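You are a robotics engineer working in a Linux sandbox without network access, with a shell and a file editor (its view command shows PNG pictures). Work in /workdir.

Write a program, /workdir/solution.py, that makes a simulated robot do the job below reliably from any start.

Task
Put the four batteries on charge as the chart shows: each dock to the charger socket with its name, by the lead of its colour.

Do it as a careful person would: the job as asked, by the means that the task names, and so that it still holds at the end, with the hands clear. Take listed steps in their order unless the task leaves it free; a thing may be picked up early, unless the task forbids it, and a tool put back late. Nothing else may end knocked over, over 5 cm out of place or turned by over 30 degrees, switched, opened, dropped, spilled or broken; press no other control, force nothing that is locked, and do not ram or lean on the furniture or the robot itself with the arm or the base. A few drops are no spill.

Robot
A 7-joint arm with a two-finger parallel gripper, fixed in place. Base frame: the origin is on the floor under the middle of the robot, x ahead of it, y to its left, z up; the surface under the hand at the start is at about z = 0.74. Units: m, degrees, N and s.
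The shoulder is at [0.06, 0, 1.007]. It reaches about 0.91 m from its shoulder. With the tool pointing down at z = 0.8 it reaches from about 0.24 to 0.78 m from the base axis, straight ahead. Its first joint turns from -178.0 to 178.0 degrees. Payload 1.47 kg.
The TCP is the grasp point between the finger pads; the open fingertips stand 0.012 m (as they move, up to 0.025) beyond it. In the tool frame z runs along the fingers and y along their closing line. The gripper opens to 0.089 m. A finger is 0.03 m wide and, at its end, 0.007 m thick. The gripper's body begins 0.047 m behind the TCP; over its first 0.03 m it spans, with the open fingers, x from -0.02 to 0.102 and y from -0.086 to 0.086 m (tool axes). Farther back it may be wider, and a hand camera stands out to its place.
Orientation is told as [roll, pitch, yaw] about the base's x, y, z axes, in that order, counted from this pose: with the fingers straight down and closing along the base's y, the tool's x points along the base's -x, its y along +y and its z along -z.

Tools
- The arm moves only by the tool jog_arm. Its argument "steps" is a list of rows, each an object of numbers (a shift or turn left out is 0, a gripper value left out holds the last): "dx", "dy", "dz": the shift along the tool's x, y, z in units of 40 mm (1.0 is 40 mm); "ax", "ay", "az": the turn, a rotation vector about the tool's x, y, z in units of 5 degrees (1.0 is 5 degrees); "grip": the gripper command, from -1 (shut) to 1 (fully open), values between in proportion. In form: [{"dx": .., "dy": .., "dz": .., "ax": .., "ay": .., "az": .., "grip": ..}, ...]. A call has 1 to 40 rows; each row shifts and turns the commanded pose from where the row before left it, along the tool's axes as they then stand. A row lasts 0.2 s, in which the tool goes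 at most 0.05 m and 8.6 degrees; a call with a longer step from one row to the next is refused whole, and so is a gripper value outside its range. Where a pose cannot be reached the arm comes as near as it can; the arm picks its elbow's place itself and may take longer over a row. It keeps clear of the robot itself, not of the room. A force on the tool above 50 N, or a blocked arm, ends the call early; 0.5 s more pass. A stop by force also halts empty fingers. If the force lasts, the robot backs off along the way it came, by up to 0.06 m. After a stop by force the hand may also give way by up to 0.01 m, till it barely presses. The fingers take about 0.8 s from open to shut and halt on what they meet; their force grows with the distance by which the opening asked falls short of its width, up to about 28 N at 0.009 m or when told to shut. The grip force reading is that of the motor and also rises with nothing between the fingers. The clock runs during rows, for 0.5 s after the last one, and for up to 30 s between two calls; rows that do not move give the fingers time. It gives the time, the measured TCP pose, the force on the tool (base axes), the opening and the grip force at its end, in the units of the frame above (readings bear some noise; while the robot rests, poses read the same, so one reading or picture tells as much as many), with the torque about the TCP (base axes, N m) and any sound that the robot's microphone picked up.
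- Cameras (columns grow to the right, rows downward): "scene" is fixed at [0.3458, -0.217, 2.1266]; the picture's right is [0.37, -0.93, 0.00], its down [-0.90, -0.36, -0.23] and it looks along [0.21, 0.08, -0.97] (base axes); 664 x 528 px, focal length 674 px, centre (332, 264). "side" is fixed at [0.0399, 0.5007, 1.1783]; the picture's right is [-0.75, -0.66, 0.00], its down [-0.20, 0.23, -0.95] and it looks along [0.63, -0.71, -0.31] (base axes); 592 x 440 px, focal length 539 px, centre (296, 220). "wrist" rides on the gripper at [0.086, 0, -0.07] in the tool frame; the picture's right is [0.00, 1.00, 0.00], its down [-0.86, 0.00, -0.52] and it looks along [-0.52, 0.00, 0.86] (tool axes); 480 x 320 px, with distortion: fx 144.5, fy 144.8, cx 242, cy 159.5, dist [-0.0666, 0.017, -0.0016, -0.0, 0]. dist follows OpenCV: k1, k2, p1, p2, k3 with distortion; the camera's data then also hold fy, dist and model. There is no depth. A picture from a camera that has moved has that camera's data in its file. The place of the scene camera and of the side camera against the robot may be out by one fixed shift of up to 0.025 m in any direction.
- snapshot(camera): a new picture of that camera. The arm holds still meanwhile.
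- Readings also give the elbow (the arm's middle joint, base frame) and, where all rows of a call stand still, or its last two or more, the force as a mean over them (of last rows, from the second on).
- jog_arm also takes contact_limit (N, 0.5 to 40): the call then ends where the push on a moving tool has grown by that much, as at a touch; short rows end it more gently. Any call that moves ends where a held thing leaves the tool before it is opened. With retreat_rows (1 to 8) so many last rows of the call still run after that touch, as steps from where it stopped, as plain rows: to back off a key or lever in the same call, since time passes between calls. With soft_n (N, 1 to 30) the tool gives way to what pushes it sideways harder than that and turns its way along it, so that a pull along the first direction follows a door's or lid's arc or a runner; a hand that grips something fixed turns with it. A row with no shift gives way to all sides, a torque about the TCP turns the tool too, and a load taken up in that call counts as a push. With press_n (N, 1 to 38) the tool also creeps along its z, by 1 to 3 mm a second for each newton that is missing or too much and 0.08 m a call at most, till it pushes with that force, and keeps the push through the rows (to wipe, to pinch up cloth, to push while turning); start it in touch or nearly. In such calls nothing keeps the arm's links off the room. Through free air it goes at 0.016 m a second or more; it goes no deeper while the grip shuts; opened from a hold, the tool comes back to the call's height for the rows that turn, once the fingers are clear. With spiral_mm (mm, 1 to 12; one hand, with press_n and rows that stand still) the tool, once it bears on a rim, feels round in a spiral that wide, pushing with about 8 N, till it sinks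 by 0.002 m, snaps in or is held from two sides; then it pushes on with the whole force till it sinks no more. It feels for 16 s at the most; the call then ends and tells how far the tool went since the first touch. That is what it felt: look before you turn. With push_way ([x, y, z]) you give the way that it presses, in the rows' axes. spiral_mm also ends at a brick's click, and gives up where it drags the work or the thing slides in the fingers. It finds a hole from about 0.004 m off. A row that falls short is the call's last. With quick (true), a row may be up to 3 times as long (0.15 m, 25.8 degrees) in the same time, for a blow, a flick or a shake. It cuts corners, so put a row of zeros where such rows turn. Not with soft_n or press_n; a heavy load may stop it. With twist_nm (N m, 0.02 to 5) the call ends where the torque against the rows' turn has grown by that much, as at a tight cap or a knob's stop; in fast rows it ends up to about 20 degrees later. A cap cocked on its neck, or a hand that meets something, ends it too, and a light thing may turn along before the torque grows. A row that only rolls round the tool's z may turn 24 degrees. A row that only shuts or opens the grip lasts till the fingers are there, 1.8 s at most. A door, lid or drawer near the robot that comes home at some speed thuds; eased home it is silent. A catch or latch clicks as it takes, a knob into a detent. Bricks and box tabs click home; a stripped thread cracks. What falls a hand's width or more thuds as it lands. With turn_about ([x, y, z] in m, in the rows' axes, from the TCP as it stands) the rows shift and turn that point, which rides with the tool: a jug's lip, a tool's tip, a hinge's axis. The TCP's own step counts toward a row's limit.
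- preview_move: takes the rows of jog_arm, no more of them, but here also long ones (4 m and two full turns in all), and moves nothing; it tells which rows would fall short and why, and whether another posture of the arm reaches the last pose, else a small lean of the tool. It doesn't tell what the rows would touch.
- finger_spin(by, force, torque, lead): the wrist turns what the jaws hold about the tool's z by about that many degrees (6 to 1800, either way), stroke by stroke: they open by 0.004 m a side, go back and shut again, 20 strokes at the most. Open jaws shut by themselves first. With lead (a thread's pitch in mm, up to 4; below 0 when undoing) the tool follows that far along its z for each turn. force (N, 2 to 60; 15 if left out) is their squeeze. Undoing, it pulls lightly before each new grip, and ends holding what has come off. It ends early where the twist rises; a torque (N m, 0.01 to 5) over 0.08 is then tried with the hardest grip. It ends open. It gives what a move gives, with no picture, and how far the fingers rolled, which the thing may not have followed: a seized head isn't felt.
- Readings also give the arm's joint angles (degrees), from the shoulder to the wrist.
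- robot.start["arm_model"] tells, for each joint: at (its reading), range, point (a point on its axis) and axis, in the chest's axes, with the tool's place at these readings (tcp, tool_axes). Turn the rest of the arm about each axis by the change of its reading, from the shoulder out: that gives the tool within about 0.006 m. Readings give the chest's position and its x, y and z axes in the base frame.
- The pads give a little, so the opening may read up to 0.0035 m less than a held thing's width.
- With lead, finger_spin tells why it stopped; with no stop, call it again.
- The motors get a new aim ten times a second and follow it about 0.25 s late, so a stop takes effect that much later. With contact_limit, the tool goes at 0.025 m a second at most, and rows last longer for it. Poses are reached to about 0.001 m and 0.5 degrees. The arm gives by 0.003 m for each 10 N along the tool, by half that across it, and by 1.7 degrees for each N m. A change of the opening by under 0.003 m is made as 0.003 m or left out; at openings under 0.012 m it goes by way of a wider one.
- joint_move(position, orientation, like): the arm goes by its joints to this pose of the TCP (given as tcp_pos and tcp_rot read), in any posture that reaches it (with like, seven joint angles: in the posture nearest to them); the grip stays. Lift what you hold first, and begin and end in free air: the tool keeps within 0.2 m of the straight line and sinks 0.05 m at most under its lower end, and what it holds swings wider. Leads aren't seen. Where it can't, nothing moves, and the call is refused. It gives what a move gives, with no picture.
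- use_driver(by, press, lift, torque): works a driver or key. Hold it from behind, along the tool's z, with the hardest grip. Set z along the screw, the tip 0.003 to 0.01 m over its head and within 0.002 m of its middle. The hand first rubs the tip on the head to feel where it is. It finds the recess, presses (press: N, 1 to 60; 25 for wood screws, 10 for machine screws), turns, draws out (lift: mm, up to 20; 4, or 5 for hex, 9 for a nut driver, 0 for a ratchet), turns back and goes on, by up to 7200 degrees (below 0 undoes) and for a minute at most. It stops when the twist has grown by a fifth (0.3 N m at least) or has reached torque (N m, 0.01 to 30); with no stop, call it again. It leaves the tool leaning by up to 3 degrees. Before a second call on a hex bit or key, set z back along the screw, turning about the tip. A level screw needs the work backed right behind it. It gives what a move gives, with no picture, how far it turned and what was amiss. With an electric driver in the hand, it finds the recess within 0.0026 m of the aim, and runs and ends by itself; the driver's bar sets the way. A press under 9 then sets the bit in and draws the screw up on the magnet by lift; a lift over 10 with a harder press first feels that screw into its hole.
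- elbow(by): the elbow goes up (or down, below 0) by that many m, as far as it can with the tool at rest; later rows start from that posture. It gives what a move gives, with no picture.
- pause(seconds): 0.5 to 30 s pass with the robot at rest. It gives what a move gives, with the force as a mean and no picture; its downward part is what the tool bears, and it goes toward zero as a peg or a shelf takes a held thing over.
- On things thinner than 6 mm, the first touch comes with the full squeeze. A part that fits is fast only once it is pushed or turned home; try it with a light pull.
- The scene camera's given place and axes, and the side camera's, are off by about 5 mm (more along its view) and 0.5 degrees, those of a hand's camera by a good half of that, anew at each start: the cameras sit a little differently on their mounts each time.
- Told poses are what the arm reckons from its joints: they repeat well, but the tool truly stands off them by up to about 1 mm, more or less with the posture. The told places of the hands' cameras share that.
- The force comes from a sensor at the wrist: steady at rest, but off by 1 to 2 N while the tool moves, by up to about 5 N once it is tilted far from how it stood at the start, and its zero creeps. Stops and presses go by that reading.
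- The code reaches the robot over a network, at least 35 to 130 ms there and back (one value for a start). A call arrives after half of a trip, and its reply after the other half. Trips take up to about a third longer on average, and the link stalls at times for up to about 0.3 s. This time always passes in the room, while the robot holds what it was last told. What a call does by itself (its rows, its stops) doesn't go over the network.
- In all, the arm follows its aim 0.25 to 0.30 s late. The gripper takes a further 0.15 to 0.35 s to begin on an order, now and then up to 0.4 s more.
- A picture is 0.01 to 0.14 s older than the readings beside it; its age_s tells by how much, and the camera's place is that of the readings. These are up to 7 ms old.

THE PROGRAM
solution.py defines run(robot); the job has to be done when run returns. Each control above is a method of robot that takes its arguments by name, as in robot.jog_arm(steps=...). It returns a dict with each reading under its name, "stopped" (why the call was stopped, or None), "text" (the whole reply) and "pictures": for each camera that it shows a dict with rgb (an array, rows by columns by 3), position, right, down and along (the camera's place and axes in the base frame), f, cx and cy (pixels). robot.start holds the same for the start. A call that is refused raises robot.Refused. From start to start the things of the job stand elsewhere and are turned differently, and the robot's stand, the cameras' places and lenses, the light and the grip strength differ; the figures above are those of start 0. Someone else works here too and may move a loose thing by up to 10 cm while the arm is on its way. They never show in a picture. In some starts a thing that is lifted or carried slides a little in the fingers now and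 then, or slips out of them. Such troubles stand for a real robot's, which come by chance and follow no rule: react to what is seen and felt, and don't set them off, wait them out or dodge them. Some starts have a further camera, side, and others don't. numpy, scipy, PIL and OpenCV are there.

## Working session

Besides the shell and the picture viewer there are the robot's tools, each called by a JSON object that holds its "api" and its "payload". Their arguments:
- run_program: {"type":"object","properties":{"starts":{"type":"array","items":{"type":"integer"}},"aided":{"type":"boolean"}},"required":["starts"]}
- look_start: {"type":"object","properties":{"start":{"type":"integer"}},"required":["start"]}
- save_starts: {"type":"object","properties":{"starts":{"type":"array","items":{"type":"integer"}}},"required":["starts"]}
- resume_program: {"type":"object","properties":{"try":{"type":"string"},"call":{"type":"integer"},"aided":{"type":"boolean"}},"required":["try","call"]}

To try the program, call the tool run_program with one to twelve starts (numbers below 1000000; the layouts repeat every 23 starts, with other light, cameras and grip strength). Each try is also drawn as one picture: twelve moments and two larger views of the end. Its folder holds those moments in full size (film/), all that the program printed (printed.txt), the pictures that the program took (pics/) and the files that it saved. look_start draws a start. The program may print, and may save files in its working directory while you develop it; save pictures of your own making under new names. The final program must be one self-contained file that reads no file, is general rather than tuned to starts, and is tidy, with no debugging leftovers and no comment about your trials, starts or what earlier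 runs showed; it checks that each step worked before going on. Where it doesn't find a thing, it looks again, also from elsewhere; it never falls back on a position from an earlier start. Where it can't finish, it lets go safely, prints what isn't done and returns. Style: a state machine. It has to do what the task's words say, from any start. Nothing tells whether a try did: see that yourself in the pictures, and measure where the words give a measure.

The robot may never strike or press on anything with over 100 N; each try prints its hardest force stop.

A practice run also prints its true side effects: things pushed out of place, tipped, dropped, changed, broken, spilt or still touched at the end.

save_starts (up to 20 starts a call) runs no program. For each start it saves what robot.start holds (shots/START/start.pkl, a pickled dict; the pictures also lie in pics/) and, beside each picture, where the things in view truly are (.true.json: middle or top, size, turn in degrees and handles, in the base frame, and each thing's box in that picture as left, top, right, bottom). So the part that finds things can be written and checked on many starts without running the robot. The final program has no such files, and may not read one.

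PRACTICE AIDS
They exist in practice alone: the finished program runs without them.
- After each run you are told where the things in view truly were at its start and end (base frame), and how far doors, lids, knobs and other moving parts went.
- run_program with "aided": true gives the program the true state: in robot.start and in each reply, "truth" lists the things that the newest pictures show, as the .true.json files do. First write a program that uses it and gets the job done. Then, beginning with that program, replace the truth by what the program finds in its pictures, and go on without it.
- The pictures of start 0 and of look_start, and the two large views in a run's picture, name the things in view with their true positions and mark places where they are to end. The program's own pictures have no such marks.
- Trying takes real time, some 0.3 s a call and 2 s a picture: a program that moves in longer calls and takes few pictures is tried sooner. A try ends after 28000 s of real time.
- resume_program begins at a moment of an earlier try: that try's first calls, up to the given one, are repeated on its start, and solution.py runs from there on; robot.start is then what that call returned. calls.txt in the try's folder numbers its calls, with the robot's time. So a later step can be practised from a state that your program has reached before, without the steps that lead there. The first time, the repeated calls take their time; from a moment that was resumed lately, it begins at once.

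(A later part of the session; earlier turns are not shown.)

```bash
cd /workdir && ls && ls dev runs tmp && cat dev/base.py && cat dev/cam.py && cat dev/e4.py && cat dev/sheet.py
```

```text
dev
pics
runs
shots
solution.py
start0
tmp
dev:
base.py
cam.py
e1.py
e2.py
e3.py
e4.py
sheet.py

runs:
003_start0
004_start0
005_start0
006_start0
006_start1
006_start10
006_start11
006_start2
006_start3
006_start4
006_start5
006_start6
006_start7
006_start8
006_start9

tmp:
corr0.npy
front.png
m.py
m2.py
m3.py
m4.py
m5.py
r1.py
r2.py
r3.py
s1.png
sc0.png
sc1.png
sc2.png
sheet.png
side.png
top.png
wr.png
import pickle
import numpy as np, cv2
from scipy.spatial.transform import Rotation as Ro
R0=np.diag([-1.,1,-1])
def rot(axis,deg): return Ro.from_euler(axis,deg,degrees=True).as_matrix()
def hand(heading,tilt,flip=True,roll=0):
    R=rot('z',heading)@rot('x',roll)@rot('y',-tilt)@R0
    return R@rot('z',180) if flip else R
def rpy(R): return Ro.from_matrix(R@R0.T).as_euler('xyz',degrees=True).tolist()
class Arm:
    def __init__(s,robot):
        s.robot=robot; s.log=[]; s.take(robot.start); s.grip=1.0
    def take(s,r):
        s.r=r; s.p=np.array(r['tcp_pos']); s.R=rot('xyz',r['tcp_rot'])@R0; return r
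    def rows(s,p0,R0_,p,R,step=0.04,turn=7):
        rv=Ro.from_matrix(R0_.T@R).as_rotvec()
        n=int(max(1,np.ceil(np.linalg.norm(p-p0)/step),np.ceil(np.degrees(np.linalg.norm(rv))/turn)))
        out=[]
        for i in range(n):
            Ri=R0_@Ro.from_rotvec(rv*i/n).as_matrix()
            d=Ri.T@(p-p0)/n/0.04; a=np.degrees(rv)/n/5
            out.append(dict(dx=float(d[0]),dy=float(d[1]),dz=float(d[2]),ax=float(a[0]),ay=float(a[1]),az=float(a[2]),grip=s.grip))
        return out
    def go(s,p,R=None,step=0.04,still=0,**kw):
        R=s.R if R is None else R
        rows=s.rows(s.p,s.R,np.array(p,float),R,step)+[dict(grip=s.grip)]*still
        for i in range(0,len(rows),40):
            r=s.take(s.robot.jog_arm(steps=rows[i:i+40],**kw))
        print('go',np.round(p,4),'->',r['tcp_pos'],r['tcp_rot'],'F',r['contact_force'],'T',r['torque'],'w',r['width'],r['finger_force'],r['joint angles'],'t',r['time'],r['stopped'],list(r.get('pictures',{})))
        return r
    def jaws(s,w):
        s.grip=float(np.clip(2*w/0.089-1,-1,1))
        r=s.take(s.robot.jog_arm(steps=[dict(grip=s.grip)]*2))
        print('jaws',w,r['width'],r['finger_force'],r['time'],r['contact_force'])
        return r
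    def snap(s,cam='wrist',tag=''):
        r=s.robot.snapshot(camera=cam)
        s.log.append(dict(tag=tag,cam=cam,pic=r['pictures'][cam],p=s.p.copy(),R=s.R.copy(),w=s.r['width'],q=s.r['joint angles'],truth=r.get('truth')))
        return r
    def save(s): pickle.dump(s.log,open('log.pkl','wb'))
import numpy as np, cv2, pickle
from scipy.spatial.transform import Rotation as Ro
def axes(p): return np.array([p['right'],p['down'],p['along']]).T
def proj(p,X,corr=None):
    C=np.array(p['position']); A=axes(p)
    u,_,vt=np.linalg.svd(A); A=u@vt
    if corr is not None:
        C=C+A@corr[:3]; A=A@Ro.from_rotvec(corr[3:6]).as_matrix()
    d=(X-C)@A
    x=d[...,0]/d[...,2]; y=d[...,1]/d[...,2]
    if 'dist' in p:
        k1,k2,p1,p2,k3=p['dist']; r=x*x+y*y; g=1+r*(k1+r*(k2+r*k3))
        x,y=x*g+2*p1*x*y+p2*(r+2*x*x),y*g+p1*(r+2*y*y)+2*p2*x*y
    return np.stack([p['cx']+p['f']*x,p['cy']+p.get('fy',p['f'])*y],-1)
def rect(p,X,corr=None):
    uv=proj(p,X,corr).astype(np.float32)
    return cv2.remap(p['rgb'],uv[...,0],uv[...,1],cv2.INTER_CUBIC)
def run(robot):
    a=Arm(robot)
    T=[t for t in robot.start['truth'] if 'plug' in t['name']]
    yc=np.mean([t['centre'][1] for t in T])
    p=a.p.copy(); p[1]=np.clip(p[1],-0.1,0.1); p[0]=0.42; p[2]=1.03
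    q7=robot.start['joint angles'][6]
    a.go(p,a.R@rot('z',-np.sign(q7)*90))
    a.go([0.50,0,0.96],hand(0,25),still=1); a.snap(tag='first')
    for dx,dy,z,h,t in [(-0.16,0,0.87,0,32),(-0.13,0.10,0.86,-25,20),(-0.13,-0.10,0.86,25,20)]:
        a.go([0.715+dx,yc+dy,z],hand(h,t),still=1); a.snap(tag='open')
    a.jaws(0.03)
    for dx,dy,z,h,t in [(-0.12,-0.12,0.81,0,20),(-0.12,0,0.80,0,25),(-0.12,0.12,0.81,0,20),(-0.20,0,0.88,0,12)]:
        a.go([0.715+dx,yc+dy,z],hand(h,t),still=1); a.snap(tag='narrow')
    for t in [t for t in T if t['centre'][1]>yc-0.15 and t['centre'][1]<yc+0.16][::2]:
        h=t['yaw']+90; c=np.array(t['centre'])-rot('z',h)[:,0]*0.05; c[2]=0.805
        a.go(c,hand(h,20),still=1); a.snap(tag='above')
    a.go([0.55,yc,0.88],hand(0,20))
    a.snap('scene')
    a.save()
import pickle,sys,cv2,numpy as np
L=pickle.load(open(sys.argv[1]+'/log.pkl','rb'))
idx=[int(i) for i in sys.argv[2].split(',')] if len(sys.argv)>2 and sys.argv[2]!='all' else [i for i,l in enumerate(L) if l['cam']=='wrist']
sc=float(sys.argv[3]) if len(sys.argv)>3 else 1.0
nc=int(sys.argv[4]) if len(sys.argv)>4 else 3
crop=[int(v) for v in sys.argv[5].split(',')] if len(sys.argv)>5 else None
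ims=[]
for i in idx:
    im=L[i]['pic']['rgb']
    if crop: im=im[crop[1]:crop[3],crop[0]:crop[2]]
    im=cv2.resize(im,None,fx=sc,fy=sc,interpolation=cv2.INTER_CUBIC)
    cv2.putText(im,f"{i} {L[i].get('tag','')}",(5,18),0,0.55,(255,255,255),2); ims.append(im)
H=max(i.shape[0] for i in ims); W=max(i.shape[1] for i in ims)
out=np.zeros((H*((len(ims)+nc-1)//nc),W*nc,3),np.uint8)
for k,im in enumerate(ims): out[k//nc*H:k//nc*H+im.shape[0],k%nc*W:k%nc*W+im.shape[1]]=im
cv2.imwrite('/workdir/tmp/sheet.png',out[...,::-1])
```

View /workdir/start0/pics/000_scene.png

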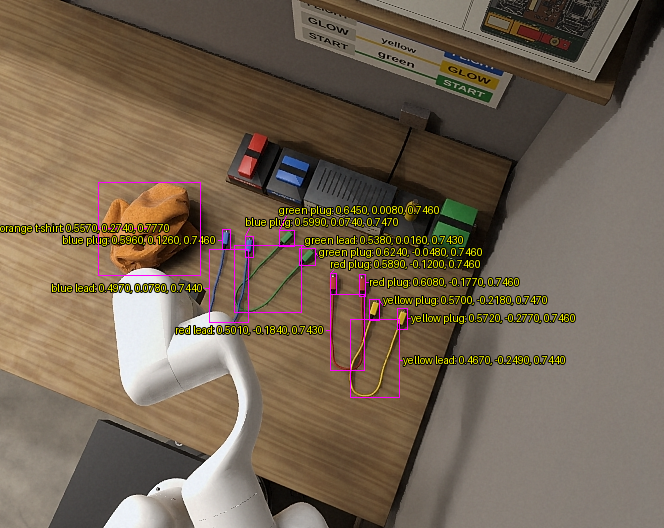

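View /workdir/start0/pics/000_side.png

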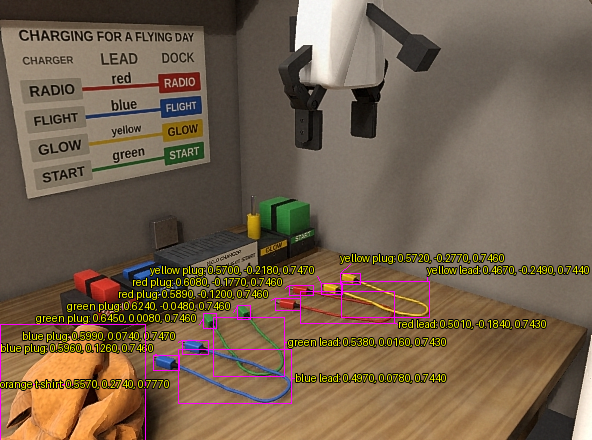

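```bash
cd /workdir && python3 dev/sheet.py runs/006_start0 all 1.0 3 && python3 -c "
import pickle
L=pickle.load(open('runs/006_start0/log.pkl','rb'))
for l in L: print(l['tag'],l['cam'],l['p'],l['w'],l['q'])
print(L[0]['pic'].keys())
print({k:v for k,v in L[0]['pic'].items() if k!='rgb'})
print(L[0]['truth'])
"
```

```text
first wrist [ 0.4998 -0.0011  0.9598] 0.0888 [32.9, -23.7, -33.4, 147.0, -25.1, 29.9, 18.1]
open wrist [ 0.5544 -0.0793  0.8708] 0.0888 [105.6, -6.4, -115.0, 146.7, 7.7, -1.0, -18.8]
open wrist [0.5852 0.0221 0.8602] 0.0888 [145.6, -13.0, -141.3, 128.6, -38.6, 28.1, 59.7]
open wrist [ 0.5849 -0.1793  0.86  ] 0.0888 [100.3, -30.7, -120.1, 119.7, -20.3, 32.4, -35.4]
narrow wrist [ 0.5956 -0.1991  0.8101] 0.03 [118.0, -29.9, -140.7, 121.2, -27.7, 18.7, -4.5]
narrow wrist [ 0.5947 -0.0795  0.8003] 0.03 [139.9, -22.9, -153.9, 132.0, -34.5, 4.2, 16.1]
narrow wrist [0.5953 0.0413 0.8091] 0.03 [147.9, -22.4, -146.1, 128.4, -44.2, 16.8, 38.7]
narrow wrist [ 0.5155 -0.0797  0.8793] 0.03 [107.9, 2.8, -118.4, 137.9, 8.9, 31.7, -17.4]
above wrist [ 0.5421 -0.1376  0.8057] 0.03 [108.7, -23.1, -129.7, 135.0, -13.3, 16.0, -33.4]
above wrist [0.5505 0.0621 0.806 ] 0.03 [150.7, -15.3, -147.8, 139.9, -22.7, 7.8, 7.8]
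above wrist [0.5987 0.0244 0.8051] 0.03 [157.3, -21.6, -155.0, 126.0, -47.0, 21.4, 61.5]
 scene [ 0.5495 -0.0789  0.8798] 0.03 [101.0, -4.7, -111.2, 138.2, -2.2, 20.4, -9.1]
dict_keys(['position', 'right', 'down', 'along', 'f', 'cx', 'cy', 'fy', 'dist', 'model', 'age_s', 'rgb'])
{'position': array([ 5.4990e-01, -8.0000e-04,  1.0597e+00]), 'right': array([ 5.0e-04, -1.0e+00, -1.8e-03]), 'down': array([-9.942e-01, -8.000e-04,  1.073e-01]), 'along': array([-0.1073,  0.0017, -0.9942]), 'f': 144.5, 'cx': 242.0, 'cy': 159.5, 'fy': 144.8, 'dist': array([-0.0666,  0.017 , -0.0016, -0.    ,  0.    ]), 'model': 'radial', 'age_s': 0.027}
[{'name': 'red lead', 'centre': [0.501, -0.184, 0.743], 'corners': [[0.436, -0.186, 0.742], [0.452, -0.229, 0.742], [0.589, -0.184, 0.746], [0.569, -0.127, 0.746]], 'top_z': 0.746}, {'name': 'red plug', 'centre': [0.589, -0.12, 0.746], 'size': [0.013, 0.013, 0.046], 'yaw': -70.0, 'tilt': 90, 'foot_top_z': [0.74, 0.753]}, {'name': 'red plug', 'centre': [0.608, -0.177, 0.746], 'size': [0.013, 0.013, 0.046], 'yaw': -70.0, 'tilt': 90, 'foot_top_z': [0.74, 0.753]}, {'name': 'blue lead', 'centre': [0.497, 0.078, 0.744], 'corners': [[0.433, 0.089, 0.742], [0.438, 0.044, 0.745], [0.579, 0.069, 0.747], [0.576, 0.121, 0.747]], 'top_z': 0.747}, {'name': 'blue plug', 'centre': [0.596, 0.126, 0.746], 'size': [0.013, 0.013, 0.046], 'yaw': -75.0, 'tilt': 90, 'foot_top_z': [0.74, 0.753]}, {'name': 'blue plug', 'centre': [0.599, 0.074, 0.747], 'size': [0.013, 0.013, 0.046], 'yaw': -75.0, 'tilt': 89, 'foot_top_z': [0.74, 0.754]}, {'name': 'yellow lead', 'centre': [0.467, -0.249, 0.744], 'corners': [[0.402, -0.235, 0.744], [0.408, -0.275, 0.742], [0.551, -0.277, 0.747], [0.549, -0.219, 0.747]], 'top_z': 0.747}, {'name': 'yellow plug', 'centre': [0.57, -0.218, 0.747],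 'size': [0.013, 0.013, 0.046], 'yaw': -87.0, 'tilt': 89, 'foot_top_z': [0.74, 0.754]}, {'name': 'yellow plug', 'centre': [0.572, -0.277, 0.746], 'size': [0.013, 0.013, 0.046], 'yaw': -90.0, 'tilt': 90, 'foot_top_z': [0.74, 0.753]}, {'name': 'green lead', 'centre': [0.538, 0.016, 0.743], 'corners': [[0.472, 0.024, 0.742], [0.604, -0.041, 0.746], [0.625, 0.015, 0.746], [0.485, 0.058, 0.742]], 'top_z': 0.746}, {'name': 'green plug', 'centre': [0.645, 0.008, 0.746], 'size': [0.013, 0.013, 0.046], 'yaw': -110.0, 'tilt': 90, 'foot_top_z': [0.74, 0.753]}, {'name': 'green plug', 'centre': [0.624, -0.048, 0.746], 'size': [0.013, 0.013, 0.046], 'yaw': -110.0, 'tilt': 90, 'foot_top_z': [0.74, 0.753]}, {'name': 'orange t-shirt', 'centre': [0.557, 0.274, 0.777], 'corners': [[0.45, 0.29, 0.742], [0.572, 0.181, 0.754], [0.661, 0.27, 0.752], [0.533, 0.384, 0.743]], 'top_z': 0.848, 'own_corners': [[0.577, 0.219, 0.743], [0.54, 0.273, 0.741], [0.574, 0.367, 0.741], [0.607, 0.295, 0.741]], 'lies_open': 0.17, 'neck': [0.574, 0.313, 0.793]}]
```

View /workdir/tmp/sheet.png

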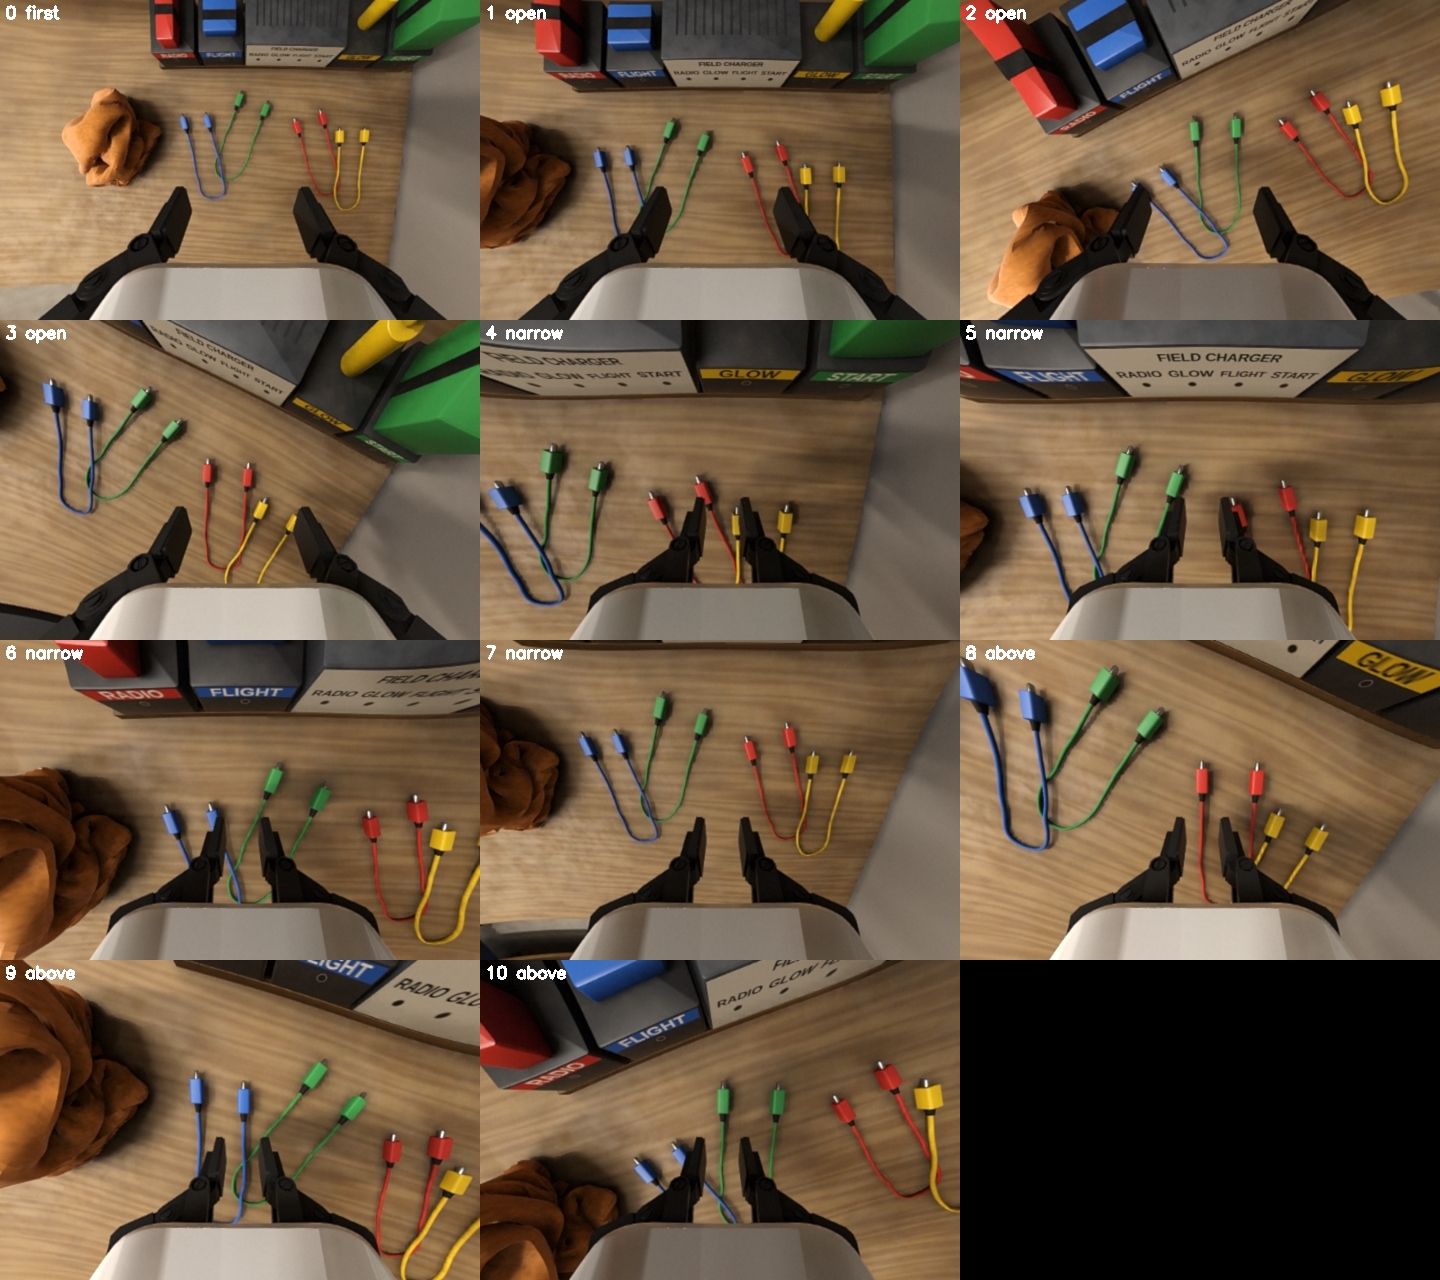

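```bash
cd /workdir && cat > dev/multi.py <<'EOF'
import pickle,sys,cv2,numpy as np
pre=sys.argv[1]; starts=[int(s) for s in sys.argv[2].split(',')]; k=int(sys.argv[3]); sc=float(sys.argv[4]); nc=int(sys.argv[5])
crop=[int(v) for v in sys.argv[6].split(',')] if len(sys.argv)>6 else None
ims=[]
for s in starts:
    L=pickle.load(open(f'{pre}{s}/log.pkl','rb'))
    im=L[k]['pic']['rgb']
    if crop: im=im[crop[1]:crop[3],crop[0]:crop[2]]
    im=cv2.resize(im,None,fx=sc,fy=sc,interpolation=cv2.INTER_CUBIC)
    cv2.putText(im,f"{s}",(5,18),0,0.55,(255,255,255),2); ims.append(im)
H=max(i.shape[0] for i in ims); W=max(i.shape[1] for i in ims)
out=np.zeros((H*((len(ims)+nc-1)//nc),W*nc,3),np.uint8)
for k,im in enumerate(ims): out[k//nc*H:k//nc*H+im.shape[0],k%nc*W:k%nc*W+im.shape[1]]=im
cv2.imwrite('/workdir/tmp/sheet.png',out[...,::-1])
EOF
python3 dev/multi.py runs/006_start 0,1,2,3,4,5,6,7,8,9,10,11 0 1 3; cp tmp/sheet.png tmp/s_a.png; python3 dev/multi.py runs/006_start 0,1,2,3,4,5,6,7,8,9,10,11 5 1 3; cp tmp/sheet.png tmp/s_b.png
```

```text
(no output)
```

View /workdir/tmp/s_a.png

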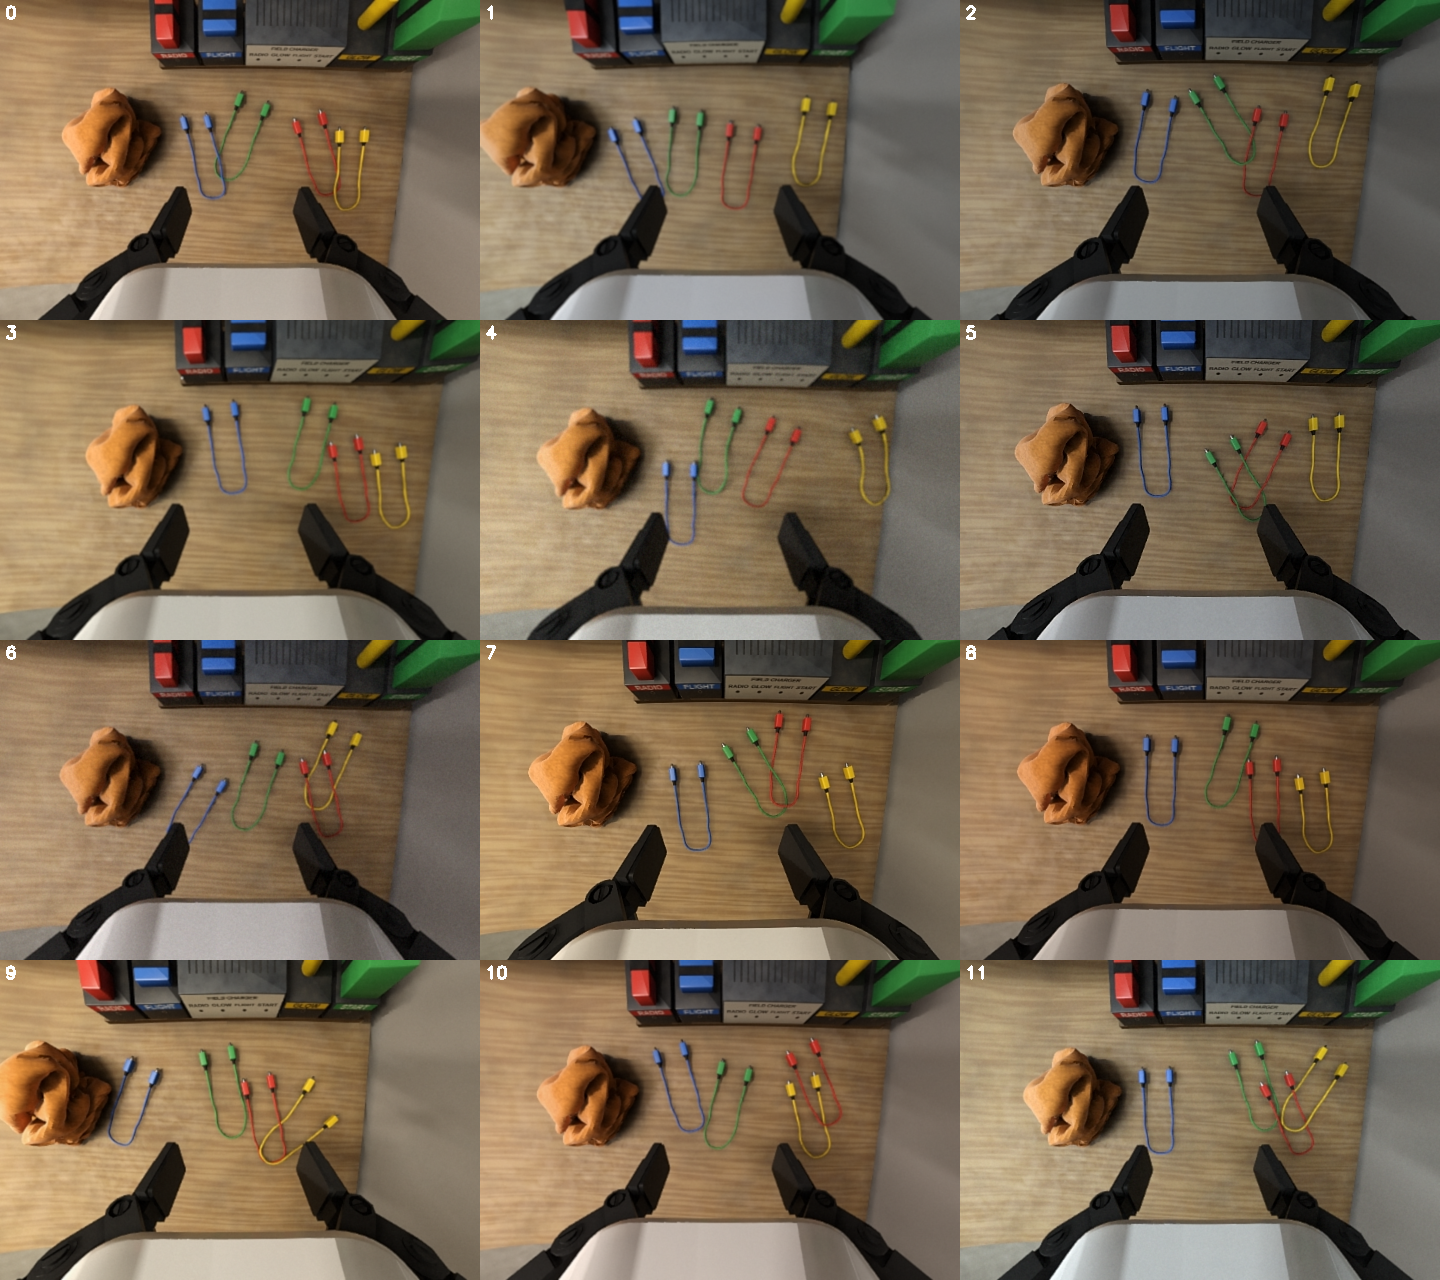

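View /workdir/tmp/s_b.png

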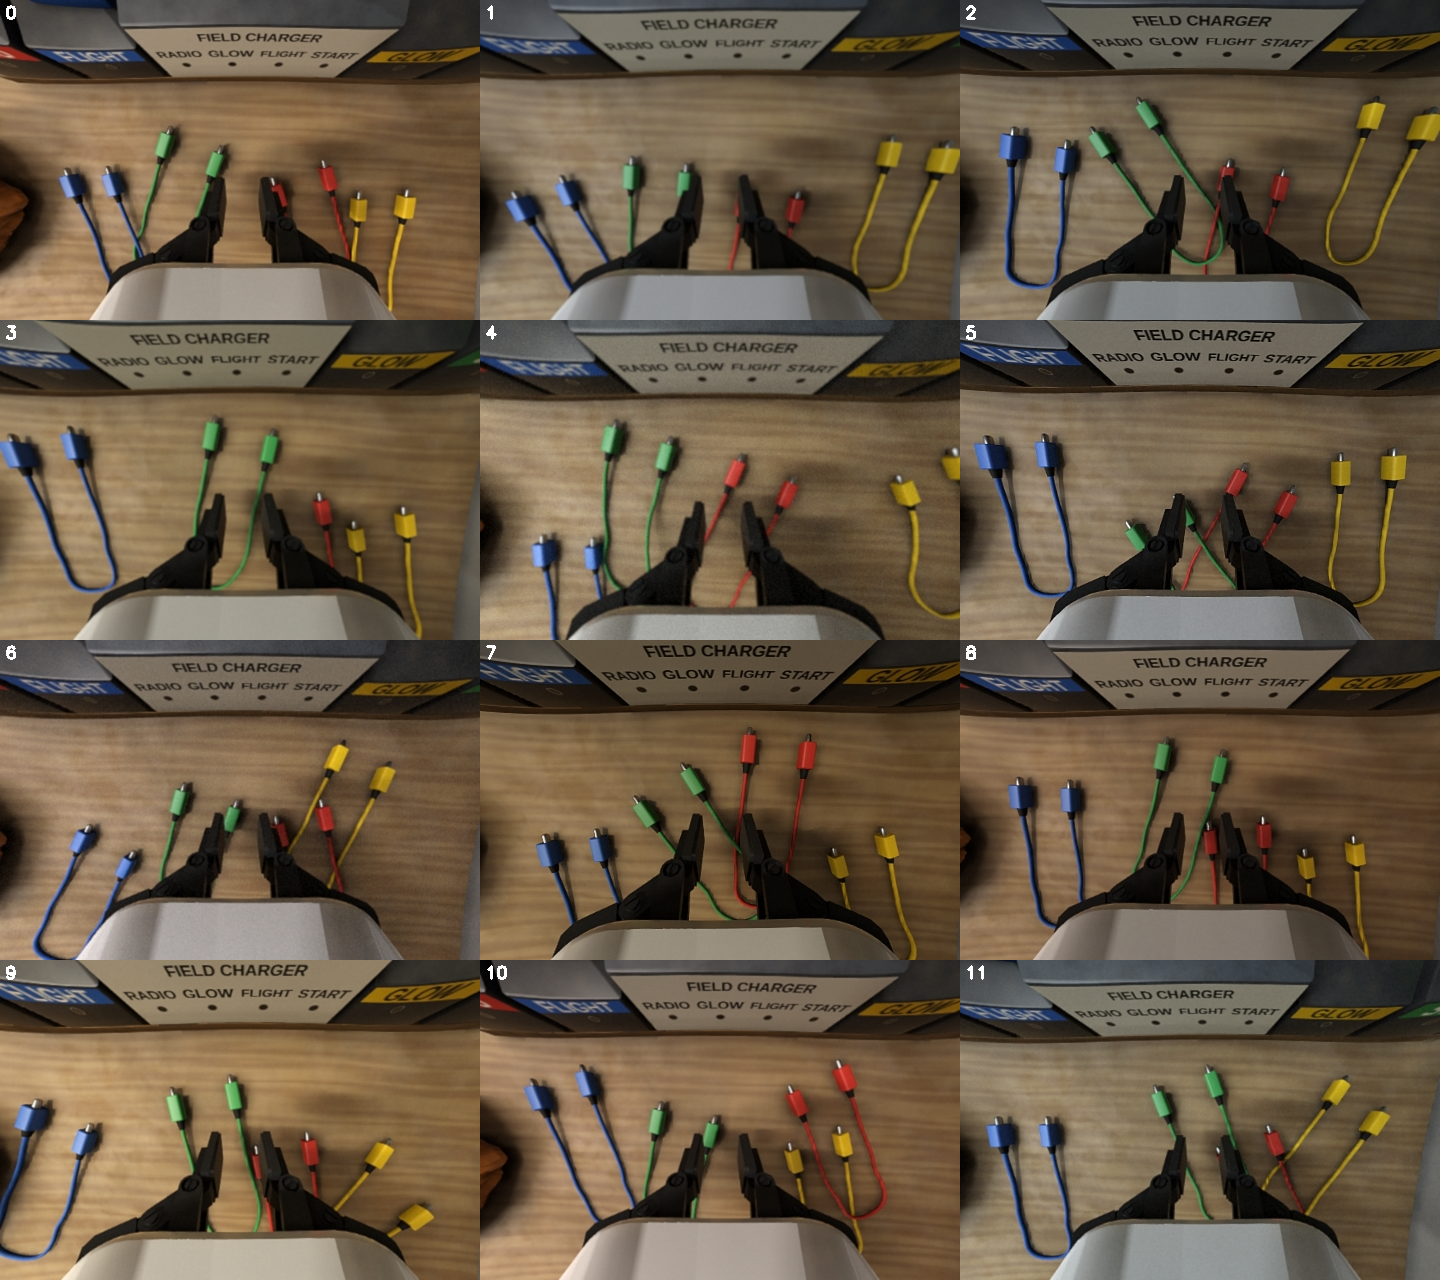

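```bash
cd /workdir && python3 dev/multi.py runs/006_start 0,4,7 0 4 1 130,170,370,260; cp tmp/sheet.png tmp/s_a.png; python3 dev/multi.py runs/006_start 0,4,7,9 7 5 2 180,160,300,260; cp tmp/sheet.png tmp/s_b.png; cat tmp/r2.py; python3 -c "
import numpy as np; print(np.load('tmp/corr0.npy'))"
```

```text
import sys; sys.path.insert(0,'dev')
from cam import *
from scipy.optimize import least_squares
np.set_printoptions(precision=4,suppress=True,linewidth=200)
L=pickle.load(open('runs/003_start0/log.pkl','rb'))
obs={3:dict(r=(243,268),b=(494,268),c1=(693,268),c2=(808,268),c3=(925,268),c4=(1040,268)),
4:dict(r=(253,511),b=(500,512),c1=(693,512),c2=(806,512),c3=(919,513),c4=(1032,513),y=(1229,516),g=(1475,516),tl=(628,397),tr=(1098,400)),
5:dict(r=(241,791),b=(494,792),c1=(692,793),c2=(808,793),c3=(924,793),c4=(1040,794),y=(1241,797),g=(1497,796),tl=(626,674),tr=(1107,677)),
6:dict(r=(238,1063),c1=(691,1064),c2=(808,1064),c3=(925,1065),c4=(1041,1065),y=(1242,1068),g=(1499,1067),tl=(625,946),tr=(1108,948)),
7:dict(r=(304,1353),b=(565,1353),c1=(769,1352),c2=(888,1352),c3=(1008,1352),c4=(1128,1353),tl=(698,1227)),
8:dict(c1=(616,1621),c2=(732,1622),c3=(850,1622),c4=(967,1623),y=(1172,1626),g=(1433,1626),b=(413,1622),tl=(550,1501),tr=(1038,1501)),
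9:dict(tl=(597,1825))}
names=['r','b','c1','c2','c3','c4','y','g','tl','tr']
O=[]
for v,d in obs.items():
    for n,(c,r) in d.items():
        X=np.array([0.735,0.25-c*0.0004,0.84-(r-275*(v-3))*0.0004])
        O.append((v,names.index(n),proj(L[v]['pic'],X),X))
x0=np.concatenate([np.zeros(6)]+[[o[3] for o in O if o[1]==k][0] for k in range(10)])
def f(x):
    P=x[6:].reshape(-1,3)
    return np.concatenate([(proj(L[v]['pic'],P[k],x[:6])-uv)/0.3 for v,k,uv,_ in O]+[x[:3]/0.003,x[3:6]/0.005])
s=least_squares(f,x0,x_scale=0.001)
print(s.x[:6],np.sqrt(np.mean(s.fun**2))); print(s.x[6:].reshape(-1,3))
print(np.sqrt(np.diag(np.linalg.inv(s.jac.T@s.jac)))[:18])
np.save('tmp/corr0.npy',s.x[:6])
P=s.x[6:].reshape(-1,3)
print(np.diff(P[:8,1]))
ims=[]
for i in [4,6,7,8,9]:
    zs=np.arange(0.90,0.73,-0.0004); ys=np.arange(0.25,-0.40,-0.0004)
    X=np.stack(np.broadcast_arrays(P[2:6,0].mean(),ys[None,:],zs[:,None]),-1)
    ims.append(np.clip(rect(L[i]['pic'],X,s.x[:6])*1.5,0,255).astype(np.uint8))
cv2.imwrite('tmp/sheet.png',np.vstack(ims)[...,::-1])
[-2.91982466e-04  1.00866826e-05 -5.21184554e-03  3.15937788e-03
  1.16309277e-04 -1.98478062e-03]
```

View /workdir/tmp/s_a.png

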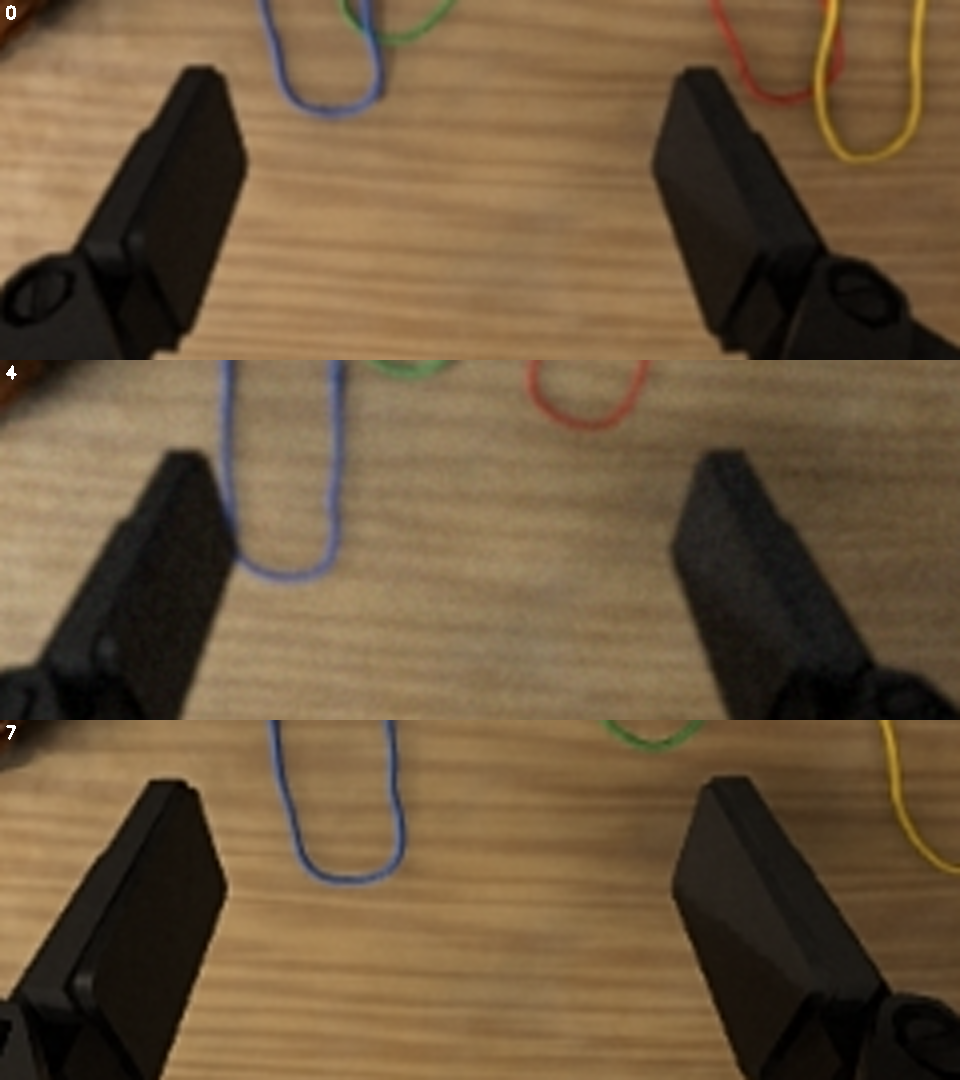

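View /workdir/tmp/s_b.png

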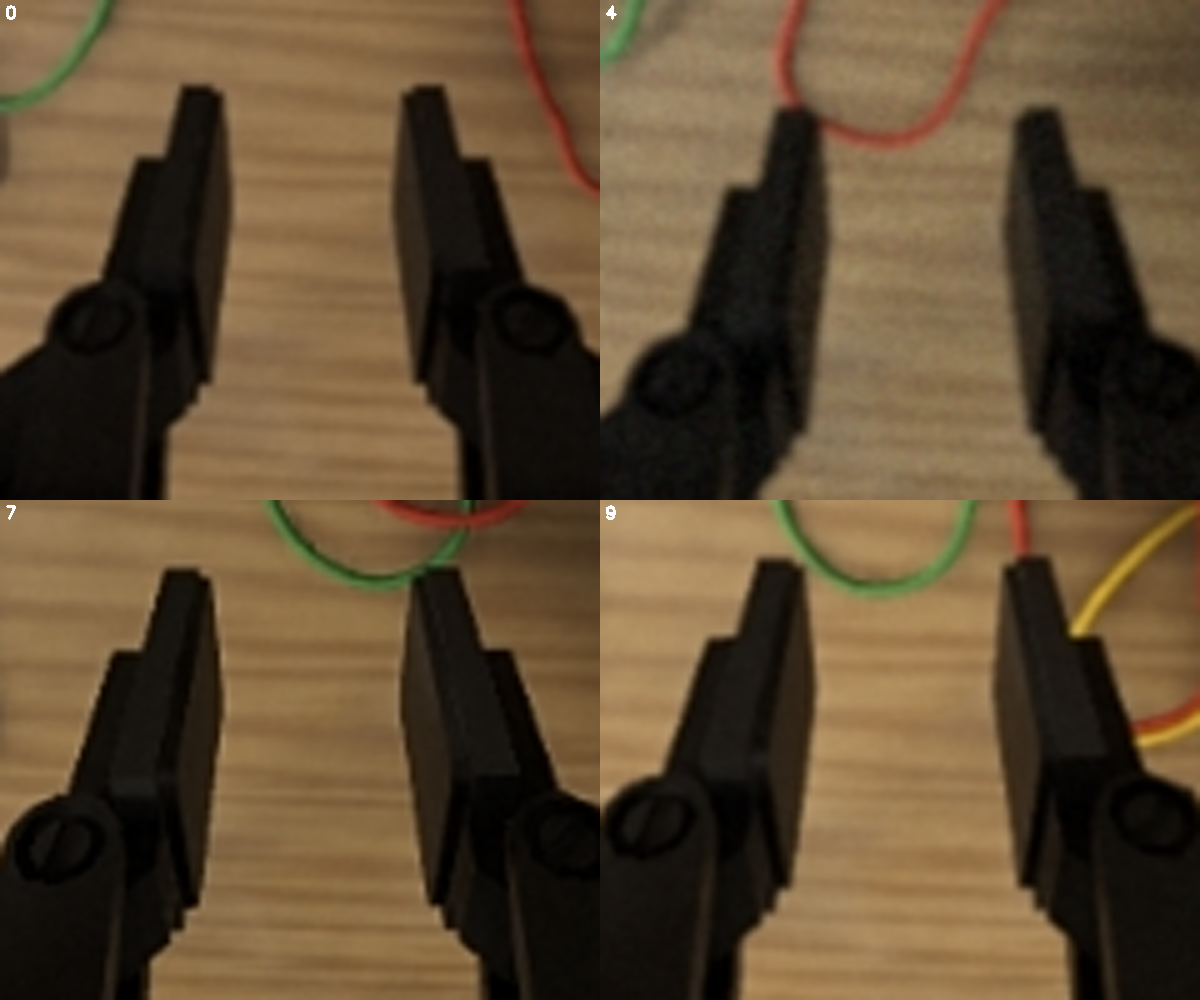

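```bash
cd /workdir && python3 -c "
import pickle,numpy as np
np.set_printoptions(precision=4,suppress=True,linewidth=200)
for s in range(12):
    L=pickle.load(open(f'runs/006_start{s}/log.pkl','rb'))
    l=L[0];p=l['pic']
    A=np.array([p['right'],p['down'],p['along']]).T
    print(s,p['f'],p['fy'],p['cx'],p['cy'],p['dist'],p['rgb'].shape,l['R'].T@(p['position']-l['p']),l['R'].T@A[:,2])
"
```

```text
0 144.5 144.8 242.0 159.5 [-0.0666  0.017  -0.0016 -0.      0.    ] (320, 480, 3) [ 0.0876 -0.0004 -0.0694] [-0.5174 -0.0002  0.8557]
1 144.5 144.8 242.0 159.5 [-0.0666  0.017  -0.0016 -0.      0.    ] (320, 480, 3) [ 0.0878 -0.0001 -0.069 ] [-0.5178 -0.      0.8554]
2 144.5 144.8 242.0 159.5 [-0.0666  0.017  -0.0016 -0.      0.    ] (320, 480, 3) [ 0.0852  0.0002 -0.0703] [-0.5161 -0.0016  0.8566]
3 144.5 144.8 242.0 159.5 [-0.0666  0.017  -0.0016 -0.      0.    ] (320, 480, 3) [ 0.0864  0.0019 -0.0699] [-0.5154 -0.0005  0.8569]
4 144.5 144.8 242.0 159.5 [-0.0666  0.017  -0.0016 -0.      0.    ] (320, 480, 3) [ 0.0871  0.0002 -0.069 ] [-0.5161 -0.0004  0.8566]
5 144.5 144.8 242.0 159.5 [-0.0666  0.017  -0.0016 -0.      0.    ] (320, 480, 3) [ 0.0852  0.0014 -0.0703] [-0.5166  0.0002  0.8562]
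6 144.5 144.8 242.0 159.5 [-0.0666  0.017  -0.0016 -0.      0.    ] (320, 480, 3) [ 0.0873  0.     -0.0693] [-0.5188  0.0003  0.855 ]
7 144.5 144.8 242.0 159.5 [-0.0666  0.017  -0.0016 -0.      0.    ] (320, 480, 3) [ 0.0878 -0.0006 -0.0694] [-0.5151  0.0002  0.857 ]
8 144.5 144.8 242.0 159.5 [-0.0666  0.017  -0.0016 -0.      0.    ] (320, 480, 3) [ 0.0858 -0.0013 -0.0702] [-0.5157  0.0001  0.8568]
9 144.5 144.8 242.0 159.5 [-0.0666  0.017  -0.0016 -0.      0.    ] (320, 480, 3) [ 0.0872 -0.0005 -0.0693] [-0.5181 -0.0017  0.8553]
10 144.5 144.8 242.0 159.5 [-0.0666  0.017  -0.0016 -0.      0.    ] (320, 480, 3) [ 0.0866  0.0011 -0.0691] [-0.5173  0.0005  0.8559]
11 144.5 144.8 242.0 159.5 [-0.0666  0.017  -0.0016 -0.      0.    ] (320, 480, 3) [ 0.087  -0.0013 -0.0693] [-0.5157 -0.0013  0.8567]
```

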